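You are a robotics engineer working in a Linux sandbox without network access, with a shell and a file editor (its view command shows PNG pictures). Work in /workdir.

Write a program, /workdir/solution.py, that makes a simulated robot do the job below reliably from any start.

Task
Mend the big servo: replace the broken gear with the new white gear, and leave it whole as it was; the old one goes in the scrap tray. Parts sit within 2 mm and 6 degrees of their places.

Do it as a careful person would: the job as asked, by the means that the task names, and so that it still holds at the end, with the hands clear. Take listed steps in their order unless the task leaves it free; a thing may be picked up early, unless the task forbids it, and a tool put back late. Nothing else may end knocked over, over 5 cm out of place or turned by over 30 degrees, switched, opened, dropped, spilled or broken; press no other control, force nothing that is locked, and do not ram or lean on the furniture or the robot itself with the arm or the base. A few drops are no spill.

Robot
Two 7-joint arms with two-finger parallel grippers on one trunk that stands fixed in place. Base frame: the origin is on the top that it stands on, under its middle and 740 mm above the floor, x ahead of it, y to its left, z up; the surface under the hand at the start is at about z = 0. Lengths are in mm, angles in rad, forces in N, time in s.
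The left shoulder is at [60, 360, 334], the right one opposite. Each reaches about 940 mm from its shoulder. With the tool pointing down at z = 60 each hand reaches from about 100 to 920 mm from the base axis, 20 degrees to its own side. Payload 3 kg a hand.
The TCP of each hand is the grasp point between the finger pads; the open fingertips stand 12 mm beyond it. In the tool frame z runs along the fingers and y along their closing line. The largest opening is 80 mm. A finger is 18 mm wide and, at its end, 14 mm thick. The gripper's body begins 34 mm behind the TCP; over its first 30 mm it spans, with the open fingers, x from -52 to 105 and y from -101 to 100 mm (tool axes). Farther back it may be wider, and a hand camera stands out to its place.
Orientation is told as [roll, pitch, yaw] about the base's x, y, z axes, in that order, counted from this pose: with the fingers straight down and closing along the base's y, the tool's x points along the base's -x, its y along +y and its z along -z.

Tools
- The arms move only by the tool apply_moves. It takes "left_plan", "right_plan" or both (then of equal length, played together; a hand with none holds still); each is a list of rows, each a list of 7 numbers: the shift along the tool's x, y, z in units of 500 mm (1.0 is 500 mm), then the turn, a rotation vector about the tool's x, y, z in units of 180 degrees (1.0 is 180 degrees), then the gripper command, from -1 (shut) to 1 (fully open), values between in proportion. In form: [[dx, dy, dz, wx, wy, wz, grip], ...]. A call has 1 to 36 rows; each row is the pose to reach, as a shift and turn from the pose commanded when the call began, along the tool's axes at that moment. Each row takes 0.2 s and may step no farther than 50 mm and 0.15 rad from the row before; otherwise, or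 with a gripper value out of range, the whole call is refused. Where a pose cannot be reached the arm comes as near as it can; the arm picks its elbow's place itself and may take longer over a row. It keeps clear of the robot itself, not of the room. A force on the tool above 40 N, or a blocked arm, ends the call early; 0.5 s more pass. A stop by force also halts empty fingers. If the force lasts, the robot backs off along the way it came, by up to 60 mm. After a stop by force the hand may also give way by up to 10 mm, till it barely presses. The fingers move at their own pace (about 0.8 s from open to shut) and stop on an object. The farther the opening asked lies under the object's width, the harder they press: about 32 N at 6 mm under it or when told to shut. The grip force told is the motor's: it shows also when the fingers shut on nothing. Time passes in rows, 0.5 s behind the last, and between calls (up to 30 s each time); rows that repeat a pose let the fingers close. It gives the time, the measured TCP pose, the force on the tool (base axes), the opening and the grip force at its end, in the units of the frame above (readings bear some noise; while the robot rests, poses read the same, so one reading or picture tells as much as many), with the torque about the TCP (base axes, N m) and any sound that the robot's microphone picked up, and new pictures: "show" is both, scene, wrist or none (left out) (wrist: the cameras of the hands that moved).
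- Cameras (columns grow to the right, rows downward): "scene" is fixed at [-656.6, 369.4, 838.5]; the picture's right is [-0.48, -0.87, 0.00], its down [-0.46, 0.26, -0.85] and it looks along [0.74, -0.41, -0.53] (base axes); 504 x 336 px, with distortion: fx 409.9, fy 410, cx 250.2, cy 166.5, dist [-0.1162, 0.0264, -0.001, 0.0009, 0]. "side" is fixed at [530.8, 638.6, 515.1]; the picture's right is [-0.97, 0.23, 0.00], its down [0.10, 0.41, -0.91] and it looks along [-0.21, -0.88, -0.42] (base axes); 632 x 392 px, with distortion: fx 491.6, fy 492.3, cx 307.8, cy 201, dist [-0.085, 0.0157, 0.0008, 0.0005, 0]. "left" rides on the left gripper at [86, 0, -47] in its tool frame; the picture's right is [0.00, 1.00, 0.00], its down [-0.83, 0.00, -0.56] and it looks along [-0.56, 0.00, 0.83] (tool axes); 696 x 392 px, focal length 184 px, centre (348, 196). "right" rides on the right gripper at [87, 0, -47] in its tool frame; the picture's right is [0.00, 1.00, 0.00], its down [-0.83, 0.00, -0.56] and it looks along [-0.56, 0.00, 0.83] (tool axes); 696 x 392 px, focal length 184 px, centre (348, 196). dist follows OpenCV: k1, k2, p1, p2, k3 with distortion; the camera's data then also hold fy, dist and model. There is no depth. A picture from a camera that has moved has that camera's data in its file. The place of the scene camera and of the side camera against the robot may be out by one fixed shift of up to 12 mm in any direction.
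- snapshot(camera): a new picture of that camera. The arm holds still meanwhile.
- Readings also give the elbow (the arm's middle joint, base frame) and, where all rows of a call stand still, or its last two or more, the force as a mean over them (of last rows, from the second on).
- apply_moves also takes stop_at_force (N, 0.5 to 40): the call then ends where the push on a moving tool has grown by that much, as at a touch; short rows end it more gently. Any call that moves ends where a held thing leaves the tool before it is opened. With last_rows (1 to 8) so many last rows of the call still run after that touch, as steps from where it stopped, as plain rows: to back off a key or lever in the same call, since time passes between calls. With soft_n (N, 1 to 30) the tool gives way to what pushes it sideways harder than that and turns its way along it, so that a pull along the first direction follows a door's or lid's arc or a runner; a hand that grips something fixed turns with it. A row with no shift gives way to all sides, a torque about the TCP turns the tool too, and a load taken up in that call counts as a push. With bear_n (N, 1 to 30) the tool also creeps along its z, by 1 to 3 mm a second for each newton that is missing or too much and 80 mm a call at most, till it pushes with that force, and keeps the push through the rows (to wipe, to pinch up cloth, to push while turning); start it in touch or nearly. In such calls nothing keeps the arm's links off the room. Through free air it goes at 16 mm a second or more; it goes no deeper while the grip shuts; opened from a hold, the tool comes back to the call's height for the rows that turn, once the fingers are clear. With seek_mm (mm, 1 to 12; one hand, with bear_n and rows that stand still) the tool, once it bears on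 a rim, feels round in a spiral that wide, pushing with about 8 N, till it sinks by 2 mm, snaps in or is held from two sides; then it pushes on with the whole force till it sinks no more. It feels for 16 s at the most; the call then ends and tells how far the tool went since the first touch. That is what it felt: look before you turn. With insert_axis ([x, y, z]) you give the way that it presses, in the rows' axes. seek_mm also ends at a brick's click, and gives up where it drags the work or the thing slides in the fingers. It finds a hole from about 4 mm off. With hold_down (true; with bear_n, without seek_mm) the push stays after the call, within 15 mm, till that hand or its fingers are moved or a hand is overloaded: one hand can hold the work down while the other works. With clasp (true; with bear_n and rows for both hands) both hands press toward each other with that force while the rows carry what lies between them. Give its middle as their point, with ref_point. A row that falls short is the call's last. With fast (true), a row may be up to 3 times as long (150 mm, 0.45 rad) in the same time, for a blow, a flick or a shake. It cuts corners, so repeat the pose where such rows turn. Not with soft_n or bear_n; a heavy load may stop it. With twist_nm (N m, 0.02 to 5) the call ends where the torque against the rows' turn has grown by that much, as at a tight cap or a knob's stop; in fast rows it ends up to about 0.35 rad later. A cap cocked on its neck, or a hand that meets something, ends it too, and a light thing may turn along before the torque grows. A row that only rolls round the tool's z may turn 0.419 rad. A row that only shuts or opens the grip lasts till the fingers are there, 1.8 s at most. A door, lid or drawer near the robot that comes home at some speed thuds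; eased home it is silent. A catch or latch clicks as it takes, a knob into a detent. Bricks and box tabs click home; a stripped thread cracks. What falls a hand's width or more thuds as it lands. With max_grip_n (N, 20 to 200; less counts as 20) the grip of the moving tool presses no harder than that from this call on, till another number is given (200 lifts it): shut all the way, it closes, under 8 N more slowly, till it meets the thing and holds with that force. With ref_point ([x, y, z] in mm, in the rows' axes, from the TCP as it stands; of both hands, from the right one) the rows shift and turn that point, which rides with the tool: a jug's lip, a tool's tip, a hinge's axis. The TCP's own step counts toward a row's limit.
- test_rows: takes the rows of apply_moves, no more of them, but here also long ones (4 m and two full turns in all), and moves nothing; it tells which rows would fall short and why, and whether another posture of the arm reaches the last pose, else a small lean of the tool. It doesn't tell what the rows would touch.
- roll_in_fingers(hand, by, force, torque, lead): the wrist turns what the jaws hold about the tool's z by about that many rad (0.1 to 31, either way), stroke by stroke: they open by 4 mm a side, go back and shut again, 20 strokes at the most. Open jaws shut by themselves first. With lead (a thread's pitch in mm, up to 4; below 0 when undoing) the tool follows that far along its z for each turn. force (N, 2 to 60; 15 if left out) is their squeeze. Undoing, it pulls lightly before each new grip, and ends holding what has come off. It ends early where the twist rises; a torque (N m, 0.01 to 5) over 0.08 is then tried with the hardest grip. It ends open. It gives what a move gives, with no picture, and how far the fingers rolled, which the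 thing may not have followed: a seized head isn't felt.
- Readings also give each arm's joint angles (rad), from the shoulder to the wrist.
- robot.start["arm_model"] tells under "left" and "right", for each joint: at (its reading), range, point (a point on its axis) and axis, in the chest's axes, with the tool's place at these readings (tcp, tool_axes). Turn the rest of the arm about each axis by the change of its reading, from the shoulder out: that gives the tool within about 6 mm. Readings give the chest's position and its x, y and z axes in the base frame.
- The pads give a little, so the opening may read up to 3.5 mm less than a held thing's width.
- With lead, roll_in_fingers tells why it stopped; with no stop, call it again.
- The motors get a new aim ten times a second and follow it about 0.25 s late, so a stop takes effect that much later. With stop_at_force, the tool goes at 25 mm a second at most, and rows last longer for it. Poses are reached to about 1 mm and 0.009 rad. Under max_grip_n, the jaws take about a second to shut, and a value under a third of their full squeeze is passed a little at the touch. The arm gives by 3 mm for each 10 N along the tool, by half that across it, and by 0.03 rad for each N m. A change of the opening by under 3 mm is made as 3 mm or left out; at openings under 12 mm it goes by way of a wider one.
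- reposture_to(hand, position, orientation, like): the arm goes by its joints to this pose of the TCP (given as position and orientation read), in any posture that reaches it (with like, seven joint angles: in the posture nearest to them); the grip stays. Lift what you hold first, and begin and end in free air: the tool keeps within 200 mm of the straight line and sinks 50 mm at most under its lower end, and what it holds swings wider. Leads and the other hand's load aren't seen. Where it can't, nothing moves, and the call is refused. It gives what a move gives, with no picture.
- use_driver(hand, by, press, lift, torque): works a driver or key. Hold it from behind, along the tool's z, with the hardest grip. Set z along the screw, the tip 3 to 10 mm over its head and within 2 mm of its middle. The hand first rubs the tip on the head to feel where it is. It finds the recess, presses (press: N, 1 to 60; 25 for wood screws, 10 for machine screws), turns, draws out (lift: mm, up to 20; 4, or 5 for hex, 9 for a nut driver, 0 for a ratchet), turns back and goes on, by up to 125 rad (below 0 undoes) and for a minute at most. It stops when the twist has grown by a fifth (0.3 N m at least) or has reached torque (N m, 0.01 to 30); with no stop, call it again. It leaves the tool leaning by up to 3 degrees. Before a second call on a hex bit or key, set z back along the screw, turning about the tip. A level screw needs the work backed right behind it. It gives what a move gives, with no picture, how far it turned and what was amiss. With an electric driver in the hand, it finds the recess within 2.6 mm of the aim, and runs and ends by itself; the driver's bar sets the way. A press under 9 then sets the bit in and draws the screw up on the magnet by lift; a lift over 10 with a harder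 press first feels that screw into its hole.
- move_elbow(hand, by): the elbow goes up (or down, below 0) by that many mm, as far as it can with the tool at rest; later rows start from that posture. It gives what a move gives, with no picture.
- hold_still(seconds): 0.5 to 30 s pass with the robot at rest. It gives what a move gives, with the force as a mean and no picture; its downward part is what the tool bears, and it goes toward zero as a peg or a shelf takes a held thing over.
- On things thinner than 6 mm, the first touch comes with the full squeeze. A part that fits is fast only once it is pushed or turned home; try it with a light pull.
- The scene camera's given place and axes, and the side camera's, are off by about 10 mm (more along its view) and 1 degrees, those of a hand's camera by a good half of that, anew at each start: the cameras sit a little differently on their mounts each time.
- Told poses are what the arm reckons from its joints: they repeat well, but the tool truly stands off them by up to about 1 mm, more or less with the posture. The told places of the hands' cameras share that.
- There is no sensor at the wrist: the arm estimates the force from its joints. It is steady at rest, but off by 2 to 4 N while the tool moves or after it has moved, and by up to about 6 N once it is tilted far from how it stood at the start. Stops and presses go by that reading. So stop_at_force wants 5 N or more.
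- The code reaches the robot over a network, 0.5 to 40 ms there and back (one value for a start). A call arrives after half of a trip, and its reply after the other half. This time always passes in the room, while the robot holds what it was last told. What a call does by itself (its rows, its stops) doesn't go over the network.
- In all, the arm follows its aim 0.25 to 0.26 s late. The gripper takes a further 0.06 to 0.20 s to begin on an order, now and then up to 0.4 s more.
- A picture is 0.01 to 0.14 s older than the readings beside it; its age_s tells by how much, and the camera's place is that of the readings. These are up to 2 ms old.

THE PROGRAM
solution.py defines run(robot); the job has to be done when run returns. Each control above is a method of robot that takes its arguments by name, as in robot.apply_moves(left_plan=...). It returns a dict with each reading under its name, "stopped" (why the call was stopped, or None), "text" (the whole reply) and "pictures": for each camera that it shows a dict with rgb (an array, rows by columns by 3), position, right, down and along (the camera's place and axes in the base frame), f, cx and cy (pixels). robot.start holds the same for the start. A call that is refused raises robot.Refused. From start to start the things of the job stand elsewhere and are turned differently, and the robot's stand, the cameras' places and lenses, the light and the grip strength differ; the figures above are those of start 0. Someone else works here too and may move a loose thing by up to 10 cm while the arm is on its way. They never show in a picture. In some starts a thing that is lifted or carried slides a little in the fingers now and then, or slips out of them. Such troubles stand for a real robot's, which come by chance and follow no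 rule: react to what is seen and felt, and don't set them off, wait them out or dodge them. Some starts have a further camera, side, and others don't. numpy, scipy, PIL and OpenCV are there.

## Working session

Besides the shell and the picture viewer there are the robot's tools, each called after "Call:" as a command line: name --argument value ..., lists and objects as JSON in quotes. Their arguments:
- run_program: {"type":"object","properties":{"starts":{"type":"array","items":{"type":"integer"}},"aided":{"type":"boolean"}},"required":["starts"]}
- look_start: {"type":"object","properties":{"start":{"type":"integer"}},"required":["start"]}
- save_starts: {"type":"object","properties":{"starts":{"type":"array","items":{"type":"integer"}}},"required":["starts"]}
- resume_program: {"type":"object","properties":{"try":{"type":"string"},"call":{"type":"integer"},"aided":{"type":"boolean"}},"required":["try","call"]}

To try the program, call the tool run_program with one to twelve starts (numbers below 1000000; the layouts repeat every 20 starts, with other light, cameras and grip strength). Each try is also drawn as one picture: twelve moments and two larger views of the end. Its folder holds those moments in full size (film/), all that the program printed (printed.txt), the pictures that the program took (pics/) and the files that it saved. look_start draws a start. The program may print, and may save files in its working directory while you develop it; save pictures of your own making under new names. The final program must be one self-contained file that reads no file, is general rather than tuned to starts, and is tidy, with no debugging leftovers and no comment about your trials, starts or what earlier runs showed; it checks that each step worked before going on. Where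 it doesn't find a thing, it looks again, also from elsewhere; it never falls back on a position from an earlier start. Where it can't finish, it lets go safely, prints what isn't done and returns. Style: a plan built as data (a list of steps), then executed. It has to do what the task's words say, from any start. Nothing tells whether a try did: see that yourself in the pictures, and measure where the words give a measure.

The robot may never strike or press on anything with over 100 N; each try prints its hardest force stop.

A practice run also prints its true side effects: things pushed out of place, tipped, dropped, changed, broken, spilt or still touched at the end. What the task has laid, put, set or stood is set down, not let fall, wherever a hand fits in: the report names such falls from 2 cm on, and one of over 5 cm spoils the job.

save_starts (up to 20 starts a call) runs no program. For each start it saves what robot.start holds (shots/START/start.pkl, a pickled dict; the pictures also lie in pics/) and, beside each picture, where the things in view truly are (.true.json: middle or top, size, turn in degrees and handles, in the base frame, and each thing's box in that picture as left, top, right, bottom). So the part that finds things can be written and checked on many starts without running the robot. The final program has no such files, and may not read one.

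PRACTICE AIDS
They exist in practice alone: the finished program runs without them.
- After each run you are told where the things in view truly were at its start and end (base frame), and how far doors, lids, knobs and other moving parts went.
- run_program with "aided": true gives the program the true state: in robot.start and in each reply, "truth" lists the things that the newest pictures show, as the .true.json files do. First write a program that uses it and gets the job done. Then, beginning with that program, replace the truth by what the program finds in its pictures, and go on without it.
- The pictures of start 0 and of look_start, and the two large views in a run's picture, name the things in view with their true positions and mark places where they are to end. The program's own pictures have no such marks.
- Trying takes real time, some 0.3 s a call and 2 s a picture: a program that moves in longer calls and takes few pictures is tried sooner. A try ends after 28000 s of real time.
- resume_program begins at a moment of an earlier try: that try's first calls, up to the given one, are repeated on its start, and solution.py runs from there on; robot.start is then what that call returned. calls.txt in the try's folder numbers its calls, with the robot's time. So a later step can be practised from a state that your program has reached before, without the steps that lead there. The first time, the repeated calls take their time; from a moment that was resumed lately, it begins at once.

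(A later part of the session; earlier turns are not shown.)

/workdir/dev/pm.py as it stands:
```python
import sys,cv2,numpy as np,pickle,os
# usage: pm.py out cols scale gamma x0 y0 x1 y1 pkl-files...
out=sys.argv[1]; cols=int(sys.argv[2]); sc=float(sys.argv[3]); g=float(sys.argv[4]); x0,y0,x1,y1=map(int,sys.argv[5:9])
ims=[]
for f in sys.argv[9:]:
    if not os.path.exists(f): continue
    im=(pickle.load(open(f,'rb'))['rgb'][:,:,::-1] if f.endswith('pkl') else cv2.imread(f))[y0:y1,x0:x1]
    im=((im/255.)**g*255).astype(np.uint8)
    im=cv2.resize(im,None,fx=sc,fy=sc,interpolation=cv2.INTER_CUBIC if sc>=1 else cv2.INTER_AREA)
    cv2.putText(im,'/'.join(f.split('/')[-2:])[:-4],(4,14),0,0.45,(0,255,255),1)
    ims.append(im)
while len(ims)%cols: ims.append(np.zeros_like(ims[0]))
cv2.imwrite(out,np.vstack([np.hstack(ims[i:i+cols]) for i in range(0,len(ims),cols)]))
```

View /workdir/v/a.png

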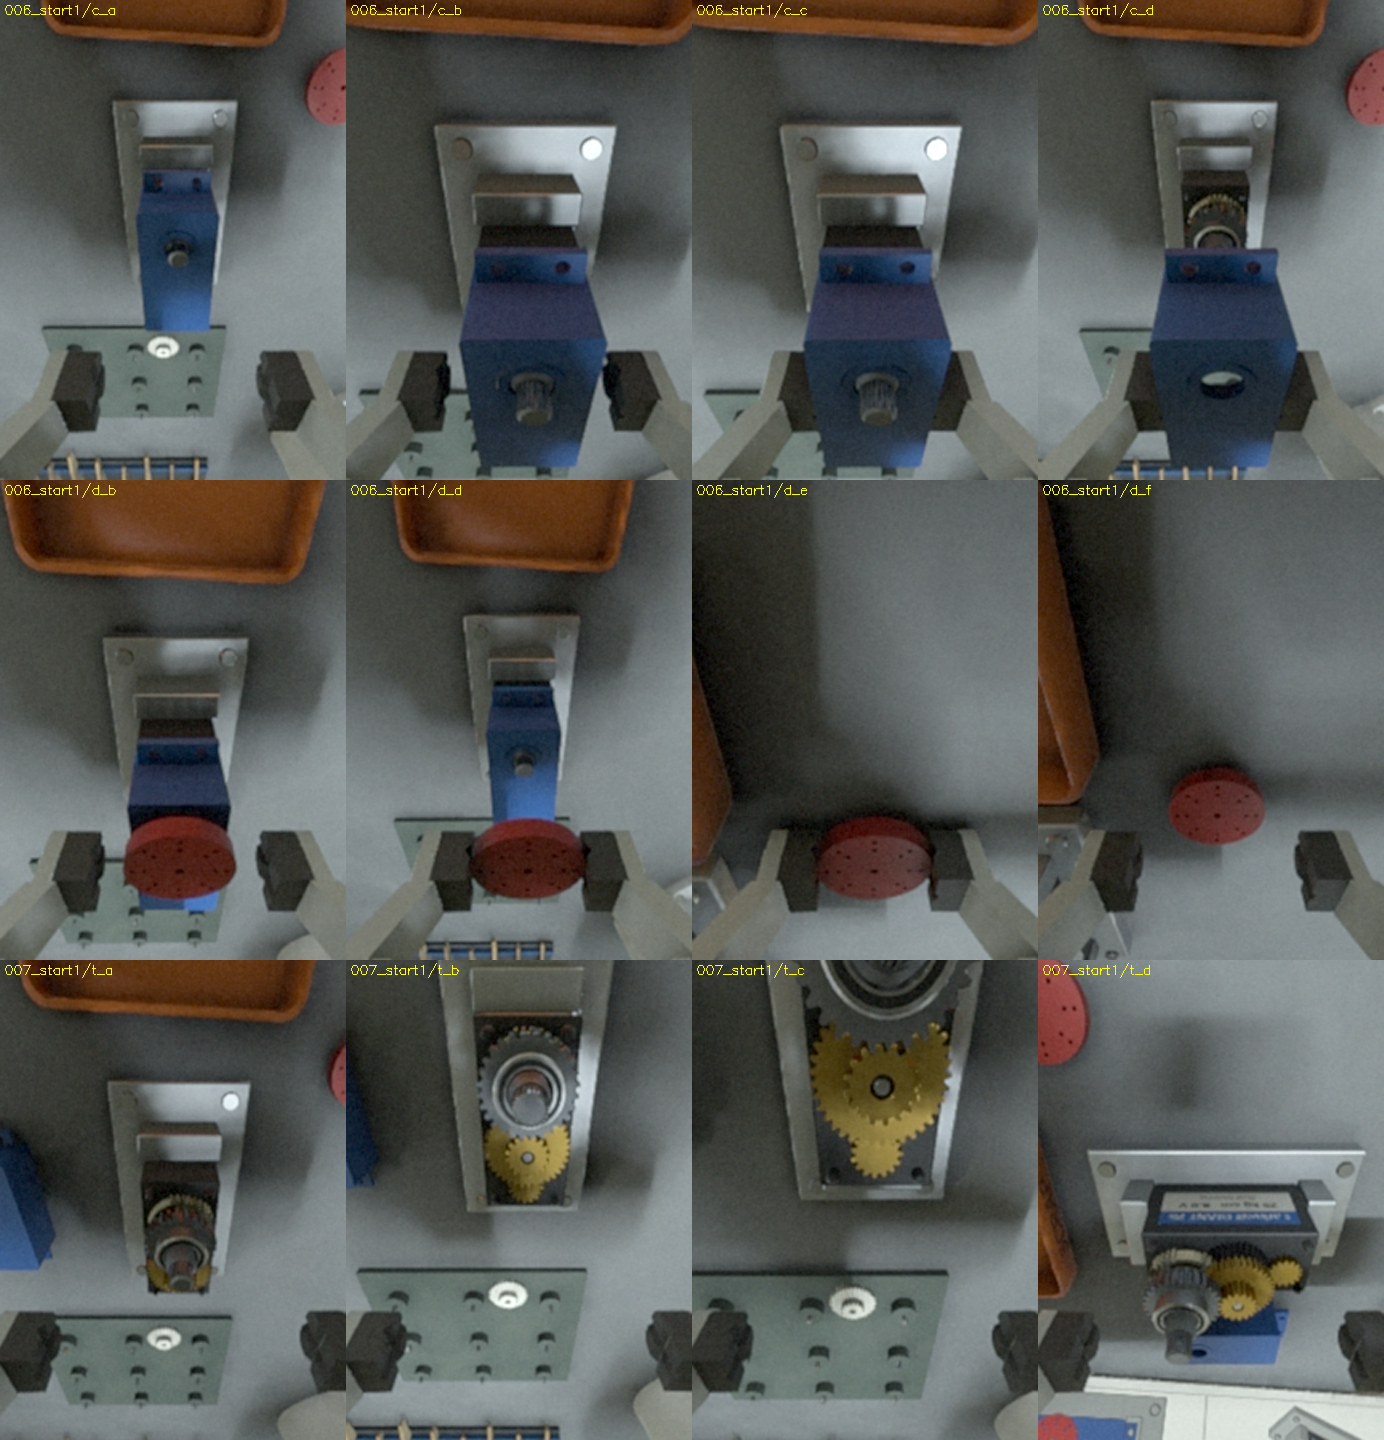

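```bash
cd /workdir && python3 - <<'E'
import pickle
for n in (0,5):
    s=pickle.load(open(f'/workdir/shots/{n}/start.pkl','rb'))
    m=s['arm_model']['right']; print(m['at'],m['range'],m['axis'][0],m['axis'][6],m['point'][0], s['chest position'], s['chest axes'])
print(s.keys()); print(s['pictures']['right'].keys())
E
mkdir -p src && cat > dev/v1.py <<'E'
import numpy as np, cv2, pickle, math, sys, glob
from scipy.spatial.transform import Rotation as Rot
from scipy.optimize import least_squares
DIRS = np.array([[math.cos(a), math.sin(a)] for a in np.linspace(0, 2*math.pi, 48, endpoint=False)])
class View:
    def __init__(s, pic):
        s.rgb = pic['rgb'].astype(np.float32)
        s.axes = np.array([pic['right'], pic['down'], pic['along']], float).T
        s.place = np.array(pic['position'], float)
        s.f = pic['f']; s.c = np.array([pic['cx'], pic['cy']], float); s.pic=pic
    def pose(s, m):
        return s.place + s.axes @ m[:3], s.axes @ Rot.from_rotvec(m[3:6]).as_matrix()
    def project(s, P, m):
        C, A = s.pose(m)
        q = (P - C) @ A
        return s.c + s.f * q[..., :2] / np.maximum(q[..., 2:], 1e-3)
    def top(s, xy, half, res, z, m):
        g = np.arange(-half, half + res/2, res)
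        X, Y = np.meshgrid(xy[0] + g, xy[1] + g, indexing='ij')
        uv = s.project(np.stack([X, Y, np.full_like(X, z)], -1), m).astype(np.float32)
        return cv2.remap(s.rgb, uv[..., 0], uv[..., 1], cv2.INTER_CUBIC), g
def ring(r, z, n=96):
    a = np.linspace(0, 2*math.pi, n, endpoint=False)
    return np.c_[r*np.cos(a), r*np.sin(a), np.full(n, z)]
def load(n, name): return View(pickle.load(open(f'/workdir/runs/014_start{n}/{name}.pkl', 'rb')))
def truth(n, name):
    t = pickle.load(open(f'/workdir/runs/014_start{n}/truth.pkl', 'rb'))
    return [x for x in t if x['name'] == name][0]
STARTS = [0,2,3,4,5,6,7,8,9,10,11,12]
E
cat > dev/t1.py <<'E'
exec(open('/workdir/dev/v1.py').read())
rows=[]
for n in STARTS[:6]:
    d=truth(n,'servo disc')['centre']
    rows.append(np.hstack([np.clip(255*(np.clip(load(n,f'cal{k}').top(d,27,0.35,89,np.zeros(6))[0],0,255)/255)**0.7,0,255) for k in range(9)]))
cv2.imwrite('/workdir/v/a.png',np.vstack(rows)[:,:,::-1].astype(np.uint8))
E
python3 dev/t1.py
```

```text
[-0.07505, -0.52517, 0.01449, 2.63667, 0.00489, 1.03132, -0.06667] [[-2.86234, 2.86234], [-1.72788, 1.72788], [-2.86234, 2.86234], [0.10472, 3.03687], [-2.86234, 2.86234], [-0.57596, 3.12414], [-3.64774, 2.07694]] [0.0, 0.0, 1.0] [-0.0014, -0.003, -1.0] [60.0, -360.0, 0.0] [0.0, -0.1, 334.0] [[1.0, 0.0, 0.0], [0.0, 1.0, 0.0], [0.0, 0.0, 1.0]]
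[0.0569, -0.14399, 0.05498, 2.35148, 0.01047, 0.93131, 0.10734] [[-2.86234, 2.86234], [-1.72788, 1.72788], [-2.86234, 2.86234], [0.10472, 3.03687], [-2.86234, 2.86234], [-0.57596, 3.12414], [-3.64774, 2.07694]] [0.0, 0.0, 1.0] [0.0025, 0.0008, -1.0] [60.0, -360.0, 0.0] [0.2, 0.0, 334.0] [[1.0, 0.0, 0.0], [0.0, 1.0, 0.0], [0.0, 0.0, 1.0]]
dict_keys(['stopped', 'text', 'time', 'left_position', 'left_orientation', 'left_contact_force', 'left_torque', 'left_gripper_width', 'left_grip_force', 'left_joint angles', 'left_elbow', 'right_position', 'right_orientation', 'right_contact_force', 'right_torque', 'right_gripper_width', 'right_grip_force', 'right_joint angles', 'right_elbow', 'chest position', 'chest axes', 'head pan, tilt', 'pictures', 'arm_model'])
dict_keys(['position', 'right', 'down', 'along', 'f', 'cx', 'cy', 'age_s', 'rgb'])
```

View /workdir/v/a.png

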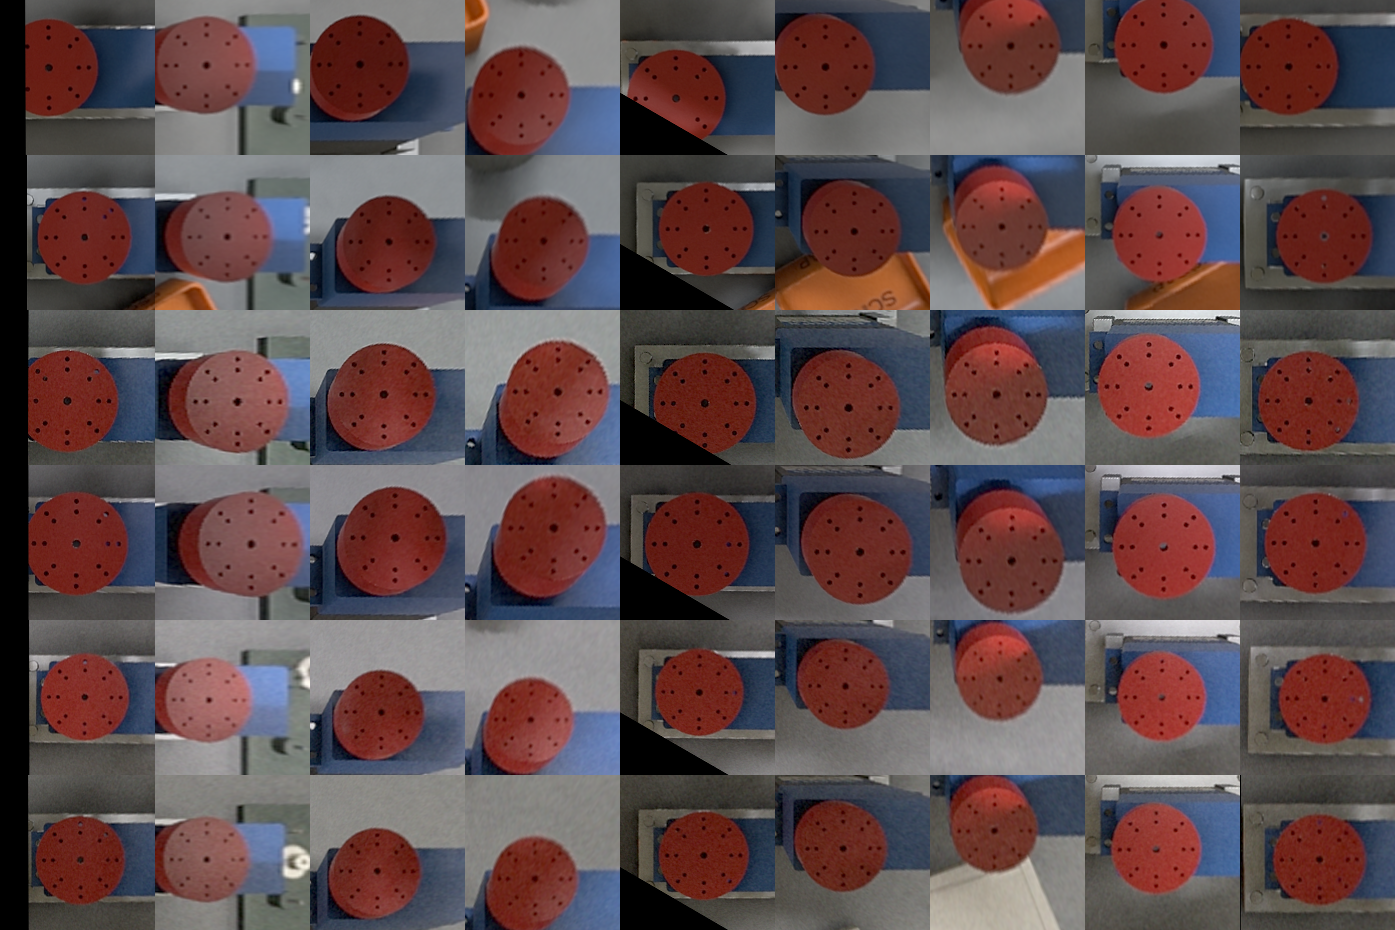

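```bash
cd /workdir && cat > dev/t2.py <<'E'
exec(open('/workdir/dev/v1.py').read())
def balance(rgb):
    px = rgb[::6, ::6].reshape(-1,3); s = px.sum(1)+1
    ch = px/s[:,None]
    c = np.median(ch,0)
    for w in (0.03,0.015):
        k = (np.abs(ch-c).max(1)<w)&(s>90); c=ch[k].mean(0)
    return rgb/(3*c)
def red(rgb):
    R,G,B = np.moveaxis(rgb,-1,0)
    return R-G-2*np.maximum(G-B,0)
def outline(v, model, m, up=3):
    uv = v.project(model, m); c=uv.mean(0); r=np.abs(uv-c).max()*1.0+35
    x0,y0=np.maximum(c-r,0).astype(int); x1,y1=(c+r).astype(int)
    crop=cv2.resize(balance(v.rgb)[y0:y1,x0:x1],None,fx=up,fy=up,interpolation=cv2.INTER_CUBIC)
    s=cv2.GaussianBlur(red(crop),(0,0),1.5)
    mask=((s>0.45*cv2.dilate(s,np.ones((4*up+1,)*2)))&(s>15)).astype(np.uint8)
    mask=cv2.morphologyEx(mask,cv2.MORPH_OPEN,np.ones((5,5)))
    cs,_=cv2.findContours(mask,cv2.RETR_EXTERNAL,cv2.CHAIN_APPROX_NONE)
    k=max(cs,key=cv2.contourArea)[:,0,:]
    if k.min()==0: return None
    P=(k+0.5)/up-0.5+[x0,y0]
    return (P@DIRS.T).max(0)
def disc(t): return np.vstack([ring(17,0),ring(17,-t)])
HO=np.vstack([[[0,0,0]],ring(10.5,0,8),ring(14,0,4)])
for n in STARTS:
    d=np.array(truth(n,'servo disc')['centre'],float); d[2]=89
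    vs=[load(n,f'cal{k}') for k in range(9)]
    obs=[(v,outline(v,disc(4)+d,np.zeros(6))) for v in vs]; obs=[o for o in obs if o[1] is not None]
    def res(x):
        P=disc(x[9])+[x[6],x[7],89+x[10]]
        return np.concatenate([(v.project(P,x)@DIRS.T).max(0)+x[8]-h for v,h in obs]+[[x[10]*5]])
    x=least_squares(res,np.r_[np.zeros(6),d[:2],0,4,0],loss='soft_l1',f_scale=0.3,x_scale=[1,1,1,.01,.01,.01,1,1,1,1,1]).x
    print(n,len(obs),'sil t',x[:3].round(2),'w',np.degrees(x[3:6]).round(2),'dxy',(x[6:8]-d[:2]).round(2),'bias,th,dz',x[8:].round(2),'rms',res(x).std().round(2))
    obs=[]
    for v in vs:
        pts=[]
        for i,h in enumerate(HO+[x[6],x[7],89]):
            im,g=v.top(h,1.8,0.15,89,x); R=im[...,0]
            if R.min()<1 and im.sum(-1).min()<1: continue
            w=np.median(R)-R; 
            if w.max()<0.25*np.median(R): continue
            w=np.maximum(w-0.4*w.max(),0)
            pts.append((i,v.project(np.array([h[0]+(w.sum(1)@g)/w.sum(),h[1]+(w.sum(0)@g)/w.sum(),89]),x)))
        obs.append((v,[p[0] for p in pts],np.array([p[1] for p in pts])))
    def res2(y):
        P=np.vstack([[[0,0,0]],ring(y[8],0,8),ring(y[9],0,4)])@Rot.from_euler('z',y[10]).as_matrix().T+[y[6],y[7],89]
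        return np.concatenate([(v.project(P[i],y)-uv).ravel() for v,i,uv in obs])
    y=least_squares(res2,np.r_[x[:8],10.5,14,0],loss='soft_l1',f_scale=0.3,x_scale=[1,1,1,.01,.01,.01,1,1,1,1,.01]).x
    print('    hol t',y[:3].round(2),'w',np.degrees(y[3:6]).round(2),'dxy',(y[6:8]-d[:2]).round(2),'r',y[8:10].round(2),np.degrees(y[10]).round(2),'rms',res2(y).std().round(2))
    pickle.dump(y,open(f'/workdir/runs/014_start{n}/cal.pk','wb'))
E
time python3 dev/t2.py
```

```text
0 7 sil t [-2.72  8.05  6.26] w [-0.23 -0.58  0.19] dxy [-0.44  0.66] bias,th,dz [ 0.16  6.38 -0.  ] rms 0.31
    hol t [-2.59  8.26  6.57] w [-0.07 -0.69  0.17] dxy [-0.42  0.67] r [10.47 13.97] -0.1 rms 0.18
2 9 sil t [ 2.5  -0.4  -4.39] w [-0.34 -0.42 -0.05] dxy [-0.15  0.24] bias,th,dz [ 0.27  6.2  -0.  ] rms 5.04
    hol t [ 2.68 -0.19 -4.15] w [-0.22 -0.5  -0.05] dxy [-0.3   0.35] r [10.47 13.97] 0.0 rms 0.19
3 7 sil t [4.58 1.11 5.3 ] w [ 0.13 -0.01 -0.07] dxy [0.11 0.37] bias,th,dz [-0.11  6.5   0.  ] rms 0.36
    hol t [4.25 1.27 5.16] w [ 0.21  0.26 -0.05] dxy [-0.05  0.37] r [10.48 13.99] 0.08 rms 0.32
4 7 sil t [-0.98 -3.2   4.  ] w [-0.4   0.86 -0.24] dxy [ 0.08 -0.05] bias,th,dz [0.06 6.58 0.  ] rms 0.54
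    hol t [-0.2  -2.68  4.22] w [-0.18  0.37 -0.19] dxy [0.15 0.04] r [10.48 14.  ] 0.04 rms 0.43
5 9 sil t [-2.05  2.54 -9.45] w [-0.19  0.95 -0.18] dxy [ 0.87 -0.28] bias,th,dz [0.19 6.38 0.  ] rms 0.35
    hol t [-1.79  2.91 -9.18] w [ 0.01  0.85 -0.21] dxy [ 0.79 -0.18] r [10.47 13.97] -0.01 rms 0.22
6 9 sil t [ 2.08  3.23 -7.45] w [-0.51 -0.06  0.08] dxy [0.72 0.16] bias,th,dz [ 0.27  6.26 -0.  ] rms 0.36
    hol t [ 2.12  3.52 -7.2 ] w [-0.35 -0.07  0.08] dxy [0.65 0.28] r [10.5  14.01] 0.07 rms 0.19
7 9 sil t [-5.97 -1.6   0.51] w [-0.47 -0.06  0.04] dxy [-0.01  0.02] bias,th,dz [ 0.11  6.42 -0.  ] rms 0.52
    hol t [-5.91 -1.38  0.67] w [-0.35 -0.07  0.06] dxy [-0.13  0.07] r [10.48 13.97] 0.02 rms 0.48
8 9 sil t [-3.32 -6.77  1.3 ] w [ 0.63 -0.1  -0.04] dxy [-0.28  0.12] bias,th,dz [0.33 6.41 0.  ] rms 0.43
    hol t [-3.01 -6.47  1.46] w [ 0.85 -0.29 -0.04] dxy [-0.32  0.19] r [10.5  14.01] 0.02 rms 0.3
9 9 sil t [-0.11 -2.02 -6.86] w [ 0.08 -0.15 -0.14] dxy [ 0.49 -0.11] bias,th,dz [0.31 6.32 0.  ] rms 0.47
    hol t [ 0.06 -1.55 -6.55] w [ 0.36 -0.19 -0.15] dxy [ 0.35 -0.01] r [10.51 14.02] -0.03 rms 0.28
10 8 sil t [-5.79 -1.5   1.46] w [-0.62 -0.31  0.05] dxy [-0.05 -0.18] bias,th,dz [-0.05  6.86  0.  ] rms 0.49
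    hol t [-5.25 -1.39  1.39] w [-0.61 -0.51  0.11] dxy [-0.32 -0.1 ] r [10.45 13.93] -0.01 rms 0.31
11 4 sil t [ 2.76  1.71 22.29] w [-0.66 -0.19  0.73] dxy [0.23 0.09] bias,th,dz [-0.03  6.66  0.  ] rms 0.7
    hol t [ 2.1   2.14 22.41] w [-0.31 -0.01  0.4 ] dxy [0.41 0.04] r [10.5  14.01] -0.06 rms 0.31
12 7 sil t [-1.29  0.47  7.55] w [-0.04  1.12  0.29] dxy [ 0.27 -0.13] bias,th,dz [ 0.18  6.64 -0.  ] rms 0.54
    hol t [-1.21  0.75  7.45] w [0.11 1.19 0.35] dxy [0.03 0.04] r [10.52 14.04] 0.18 rms 0.4
real	0m3.534s
user	0m2.840s
sys	0m0.397s
```

```bash
cd /workdir && cat >> dev/v1.py <<'E'
def balance(rgb):
    px = rgb[::6, ::6].reshape(-1,3); s = px.sum(1)+1
    ch = px/s[:,None]
    c = np.median(ch,0)
    for w in (0.03,0.015):
        k = (np.abs(ch-c).max(1)<w)&(s>90); c=ch[k].mean(0)
    return rgb/(3*c)
def cal(n): return pickle.load(open(f'/workdir/runs/014_start{n}/cal.pk','rb'))
def plan(v,m,z=0,res=2.0,X=(0,620),Y=(-420,480)):
    gx,gy=np.meshgrid(np.arange(*X,res),np.arange(*Y,res),indexing='ij')
    uv=v.project(np.stack([gx,gy,np.full_like(gx,z)],-1),m).astype(np.float32)
    return cv2.remap(balance(v.rgb),uv[...,0],uv[...,1],cv2.INTER_LINEAR)
E
cat > dev/t1.py <<'E'
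exec(open('/workdir/dev/v1.py').read())
rows=[]
for n in [0,2,7,8,11]:
    rows.append(np.hstack([plan(load(n,f'ov{k}'),cal(n)) for k in range(3)]))
cv2.imwrite('/workdir/v/a.png',np.clip(np.vstack(rows),0,255)[:,:,::-1].astype(np.uint8))
E
python3 dev/t1.py
```

```text
(no output)
```

View /workdir/v/a.png

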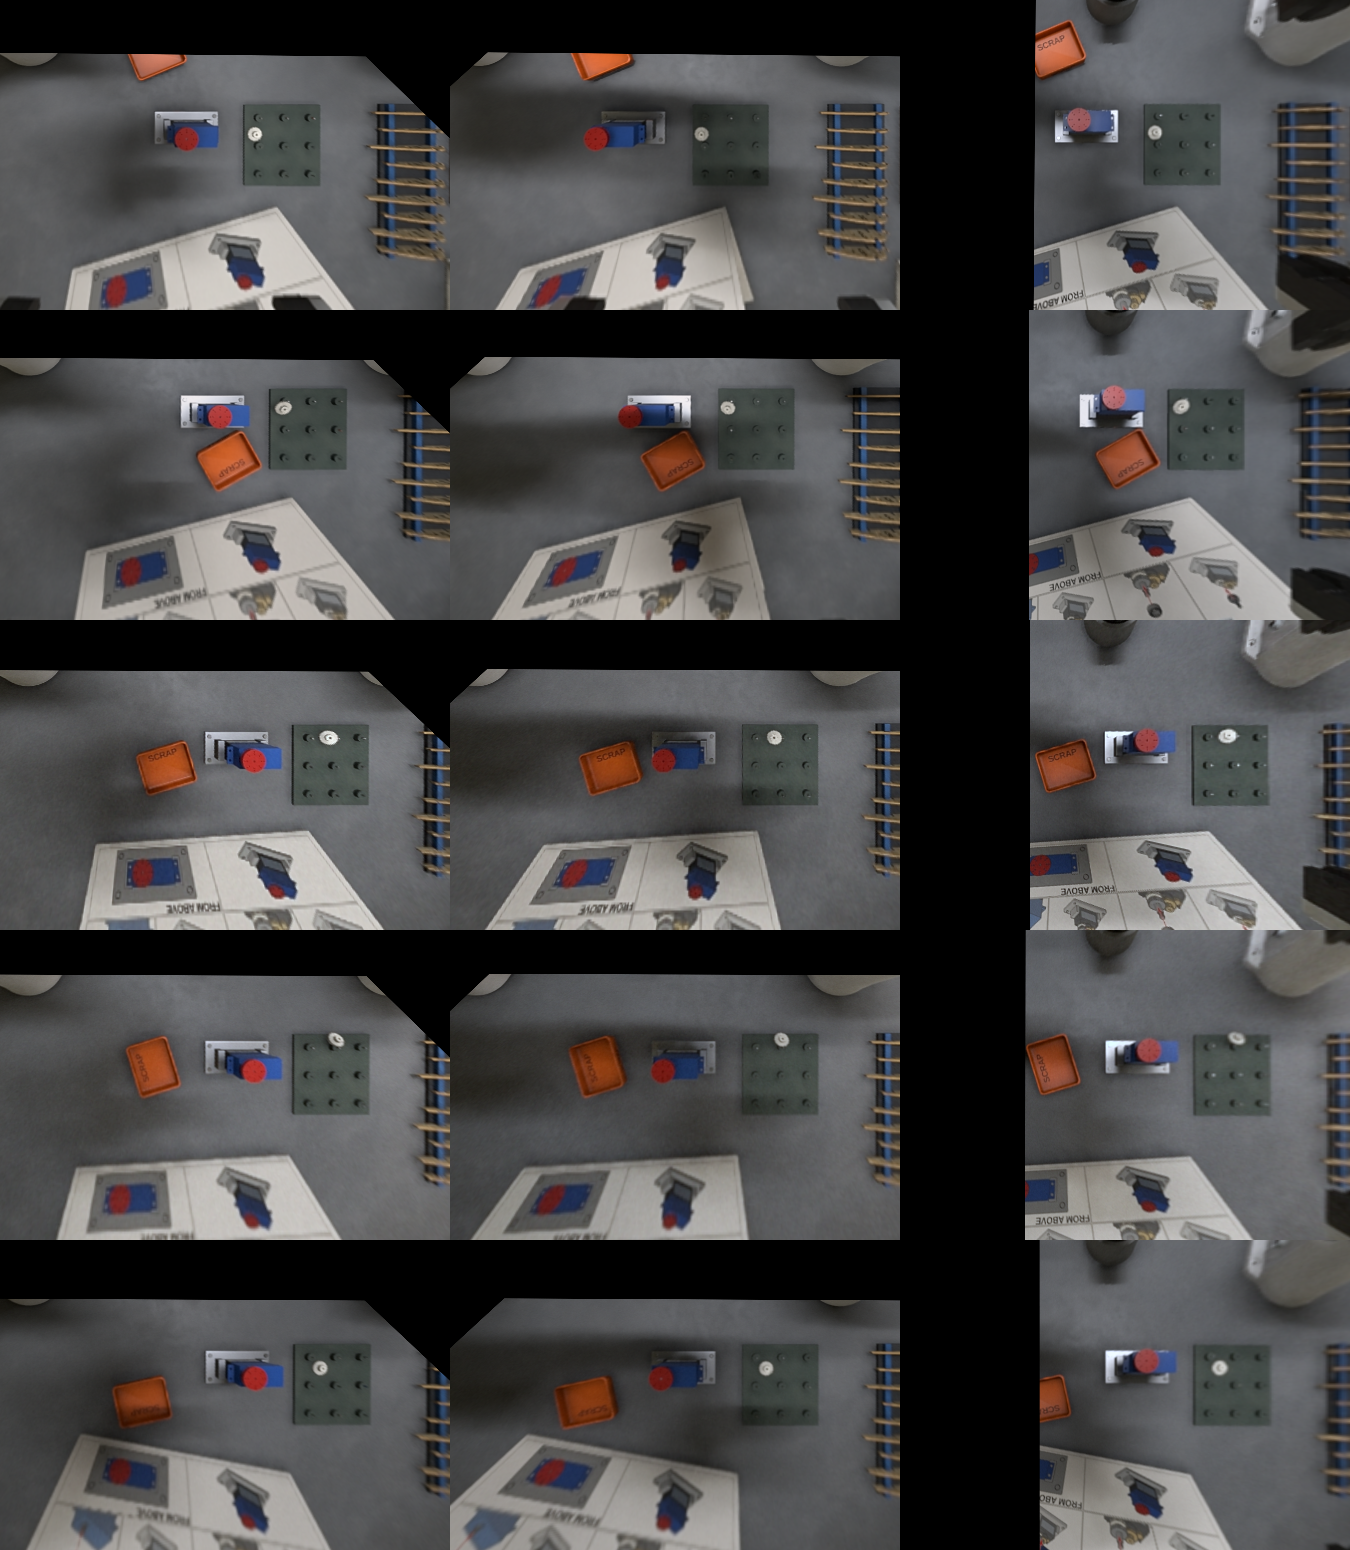

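```bash
cd /workdir
cat > dev/t1.py <<'E'
exec(open('/workdir/dev/v1.py').read())
ims=[]
for n in [0,3,5,6]:
    c=np.array(truth(n,'gear cover')['centre'])
    v=load(n,'mat0'); m=cal(n)
    for z in (6,12):
        im=plan(v,m,z,0.55,(c[0]-50,c[0]+140),(c[1]+90,c[1]+280))
        im=np.ascontiguousarray(np.clip(255*(np.clip(im,0,255)/255)**0.6,0,255).astype(np.uint8))
        for i in (-1,0,1):
            for j in (-1,0,1):
                cv2.circle(im,(int((182+50*j-90)/0.55),int((42+56*i+50)/0.55)),int(7/0.55),(255,0,0),1)
        ims.append(im)
cv2.imwrite('/workdir/v/a.png',np.vstack([np.hstack(ims[:4]),np.hstack(ims[4:])])[:,:,::-1])
E
python3 dev/t1.py; python3 dev/pm.py v/b.png 2 2.5 0.6 210 170 490 330 runs/014_start{0,3,5,6,9,12}/g1.pkl
```

```text
(no output)
```

View /workdir/v/a.png

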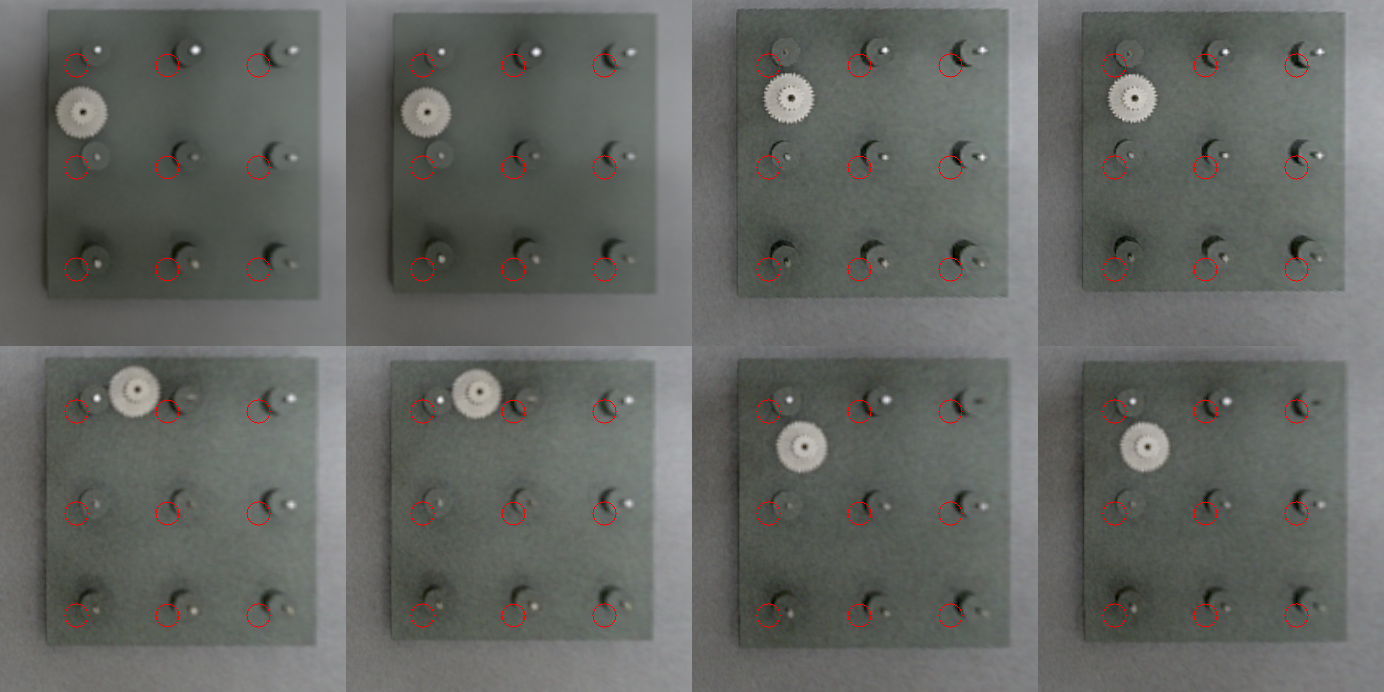

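View /workdir/v/b.png

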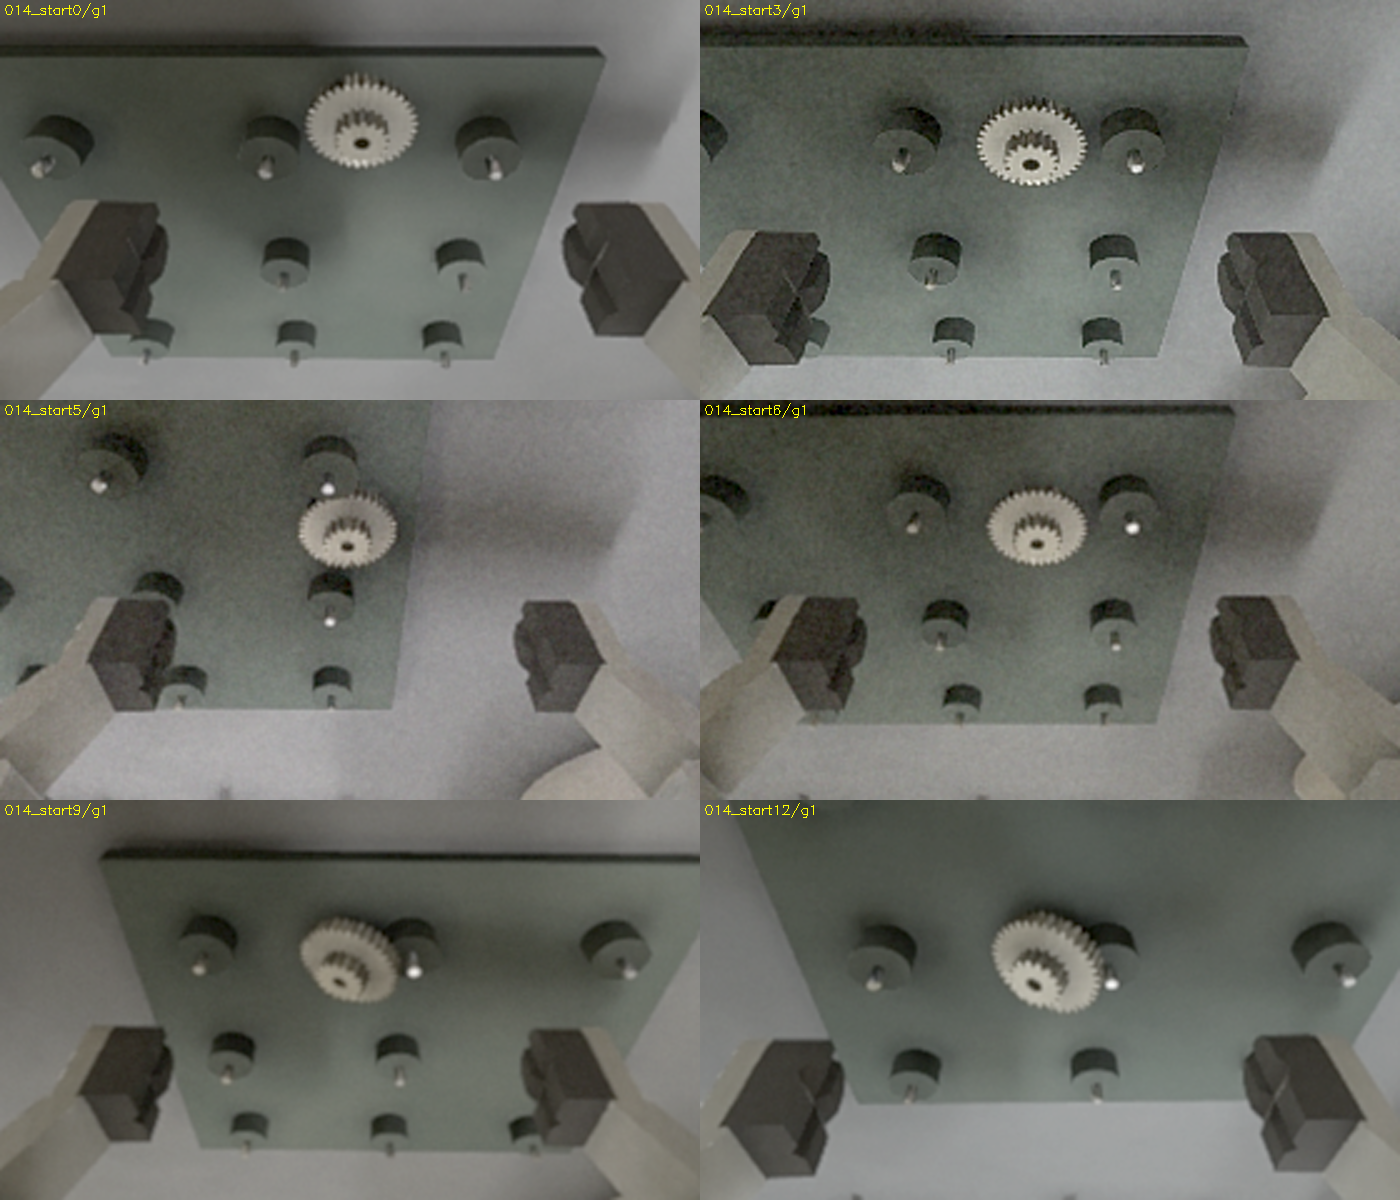

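```bash
cd /workdir && cat > dev/t3.py <<'E'
exec(open('/workdir/dev/v1.py').read())
def hsv(v,m,P):
    uv=v.project(np.array(P,float),m); u,w=np.round(uv).astype(int)
    if not(2<u<694 and 2<w<390): return '-'
    c=balance(v.rgb)[w-1:w+2,u-1:u+2].mean((0,1)); h=cv2.cvtColor(c[None,None].astype(np.float32),cv2.COLOR_RGB2HSV)[0,0]
    return '%3d/%.2f/%3d'%(h[0],h[1],h[2])
for n in STARTS:
    c=np.array(truth(n,'gear cover')['centre']); t=np.array(truth(n,'scrap tray')['top']); g=np.array(truth(n,'white gear')['centre']); m=cal(n)
    out=[]
    for k in ('ov0','ov1'):
        v=load(n,k)
        out+=[hsv(v,m,[c[0]+5,c[1]-17,89]),hsv(v,m,[c[0],c[1]+22,77]),hsv(v,m,t),hsv(v,m,[c[0]+62,c[1]+215,6]),hsv(v,m,g+[8,0,0]),hsv(v,m,[c[0]-20,c[1]+85,0]),'|']
    print(n,' '.join(out))
# pin tips
for n in [0,3,5]:
    c=np.array(truth(n,'gear cover')['centre']); m=cal(n); off=m[6:8]-[c[0],c[1]-17]
    ims=[]
    for name in ('mat0','g0','g1'):
        v=load(n,name)
        im=cv2.resize(np.clip(255*(np.clip(v.rgb,0,255)/255)**0.6,0,255).astype(np.uint8),None,fx=2.5,fy=2.5,interpolation=cv2.INTER_CUBIC)
        ctr=np.r_[c[:2]+off+[35,191],0]
        def dr(P): cv2.polylines(im,[np.round(((v.project(P+ctr,m)+.5)*2.5-.5)*8).astype(np.int32)],True,(255,0,0),1,cv2.LINE_AA,3)
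        for i in (-1,0,1):
            for j in (-1,0,1):
                dr(ring(7,16)+[57*i,50*j,0]); dr(ring(1.3,24)+[57*i,50*j,0])
        dr(np.array([[80,75,6],[80,-75,6],[-80,-75,6],[-80,75,6.]]))
        u,w=(v.project(ctr+[0,-20,0],m)*2.5).astype(int)
        ims.append(cv2.getRectSubPix(im,(460,440),(int(u),int(w))))
    cv2.imwrite(f'/workdir/v/m{n}.png',np.hstack(ims)[:,:,::-1])
cv2.imwrite('/workdir/v/a.png',np.vstack([cv2.imread(f'/workdir/v/m{n}.png') for n in (0,3,5)]))
E
python3 dev/t3.py
```

```text
0   1/0.75/139 220/0.67/140 - 141/0.10/ 83  39/0.06/208 223/0.04/106 |   3/0.80/142 219/0.70/123 - 133/0.10/ 64  41/0.09/159 118/0.01/ 51 |
2   0/0.69/175 220/0.65/161  19/0.77/206 145/0.10/ 77  41/0.07/180 217/0.05/105 |   4/0.86/ 91 219/0.66/ 77  17/0.78/141 145/0.11/ 69  46/0.06/150 224/0.05/113 |
3   1/0.77/193 219/0.69/175  17/0.71/159 147/0.11/ 89  40/0.05/212 239/0.03/111 |   1/0.77/125 219/0.69/100  20/0.87/114 154/0.11/ 86  40/0.06/201 231/0.03/ 79 |
4   2/0.76/192 219/0.68/175  19/0.79/179 141/0.10/ 90  42/0.06/203 225/0.03/109 |   2/0.79/117 219/0.69/ 89  20/0.85/154 145/0.11/ 80  41/0.05/210 209/0.04/ 75 |
5   1/0.75/176 219/0.68/173  16/0.69/187 148/0.10/ 87  37/0.06/172 224/0.05/114 |   3/0.79/140 219/0.71/121  21/0.83/193 149/0.10/ 81  41/0.06/184  36/0.04/ 61 |
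6   1/0.75/191 220/0.69/171  18/0.75/183 144/0.12/ 87  51/0.04/199 214/0.04/108 |   2/0.80/107 220/0.70/ 82  20/0.85/140 150/0.09/ 71  45/0.05/165 225/0.02/ 68 |
7   1/0.75/190 220/0.68/174  20/0.82/182 138/0.10/ 89  94/0.02/237 207/0.04/110 |   3/0.82/120 219/0.69/ 93  21/0.86/156 142/0.09/ 83  52/0.04/208 222/0.04/ 78 |
8   2/0.76/182 220/0.68/168  19/0.80/174 139/0.10/ 88  54/0.03/196 222/0.05/104 |   4/0.84/116 219/0.70/ 90  21/0.87/145 137/0.10/ 77  53/0.02/177 259/0.02/ 71 |
9   1/0.70/139 221/0.66/136  17/0.71/132 144/0.11/ 62  50/0.04/131 220/0.05/ 86 |   5/0.88/ 87 219/0.73/ 75  20/0.83/173 143/0.10/ 62  48/0.08/131 222/0.06/ 97 |
10   1/0.71/161 221/0.63/147  19/0.81/176 143/0.10/ 76  37/0.06/151 217/0.04/ 90 |   4/0.84/ 91 222/0.59/110  20/0.85/141 146/0.11/ 76  46/0.06/161 224/0.05/ 94 |
11   2/0.78/162 219/0.72/146  19/0.79/147 135/0.09/ 72  38/0.04/183 221/0.04/ 90 |   3/0.81/101 218/0.68/ 78  20/0.86/135 143/0.10/ 72  44/0.04/188 212/0.04/ 69 |
12   1/0.76/183 220/0.68/166  20/0.83/173  50/0.05/177  43/0.06/178 216/0.04/102 |   3/0.79/123 219/0.68/ 99  20/0.85/160 148/0.10/ 83  44/0.05/182 226/0.03/ 77 |
```

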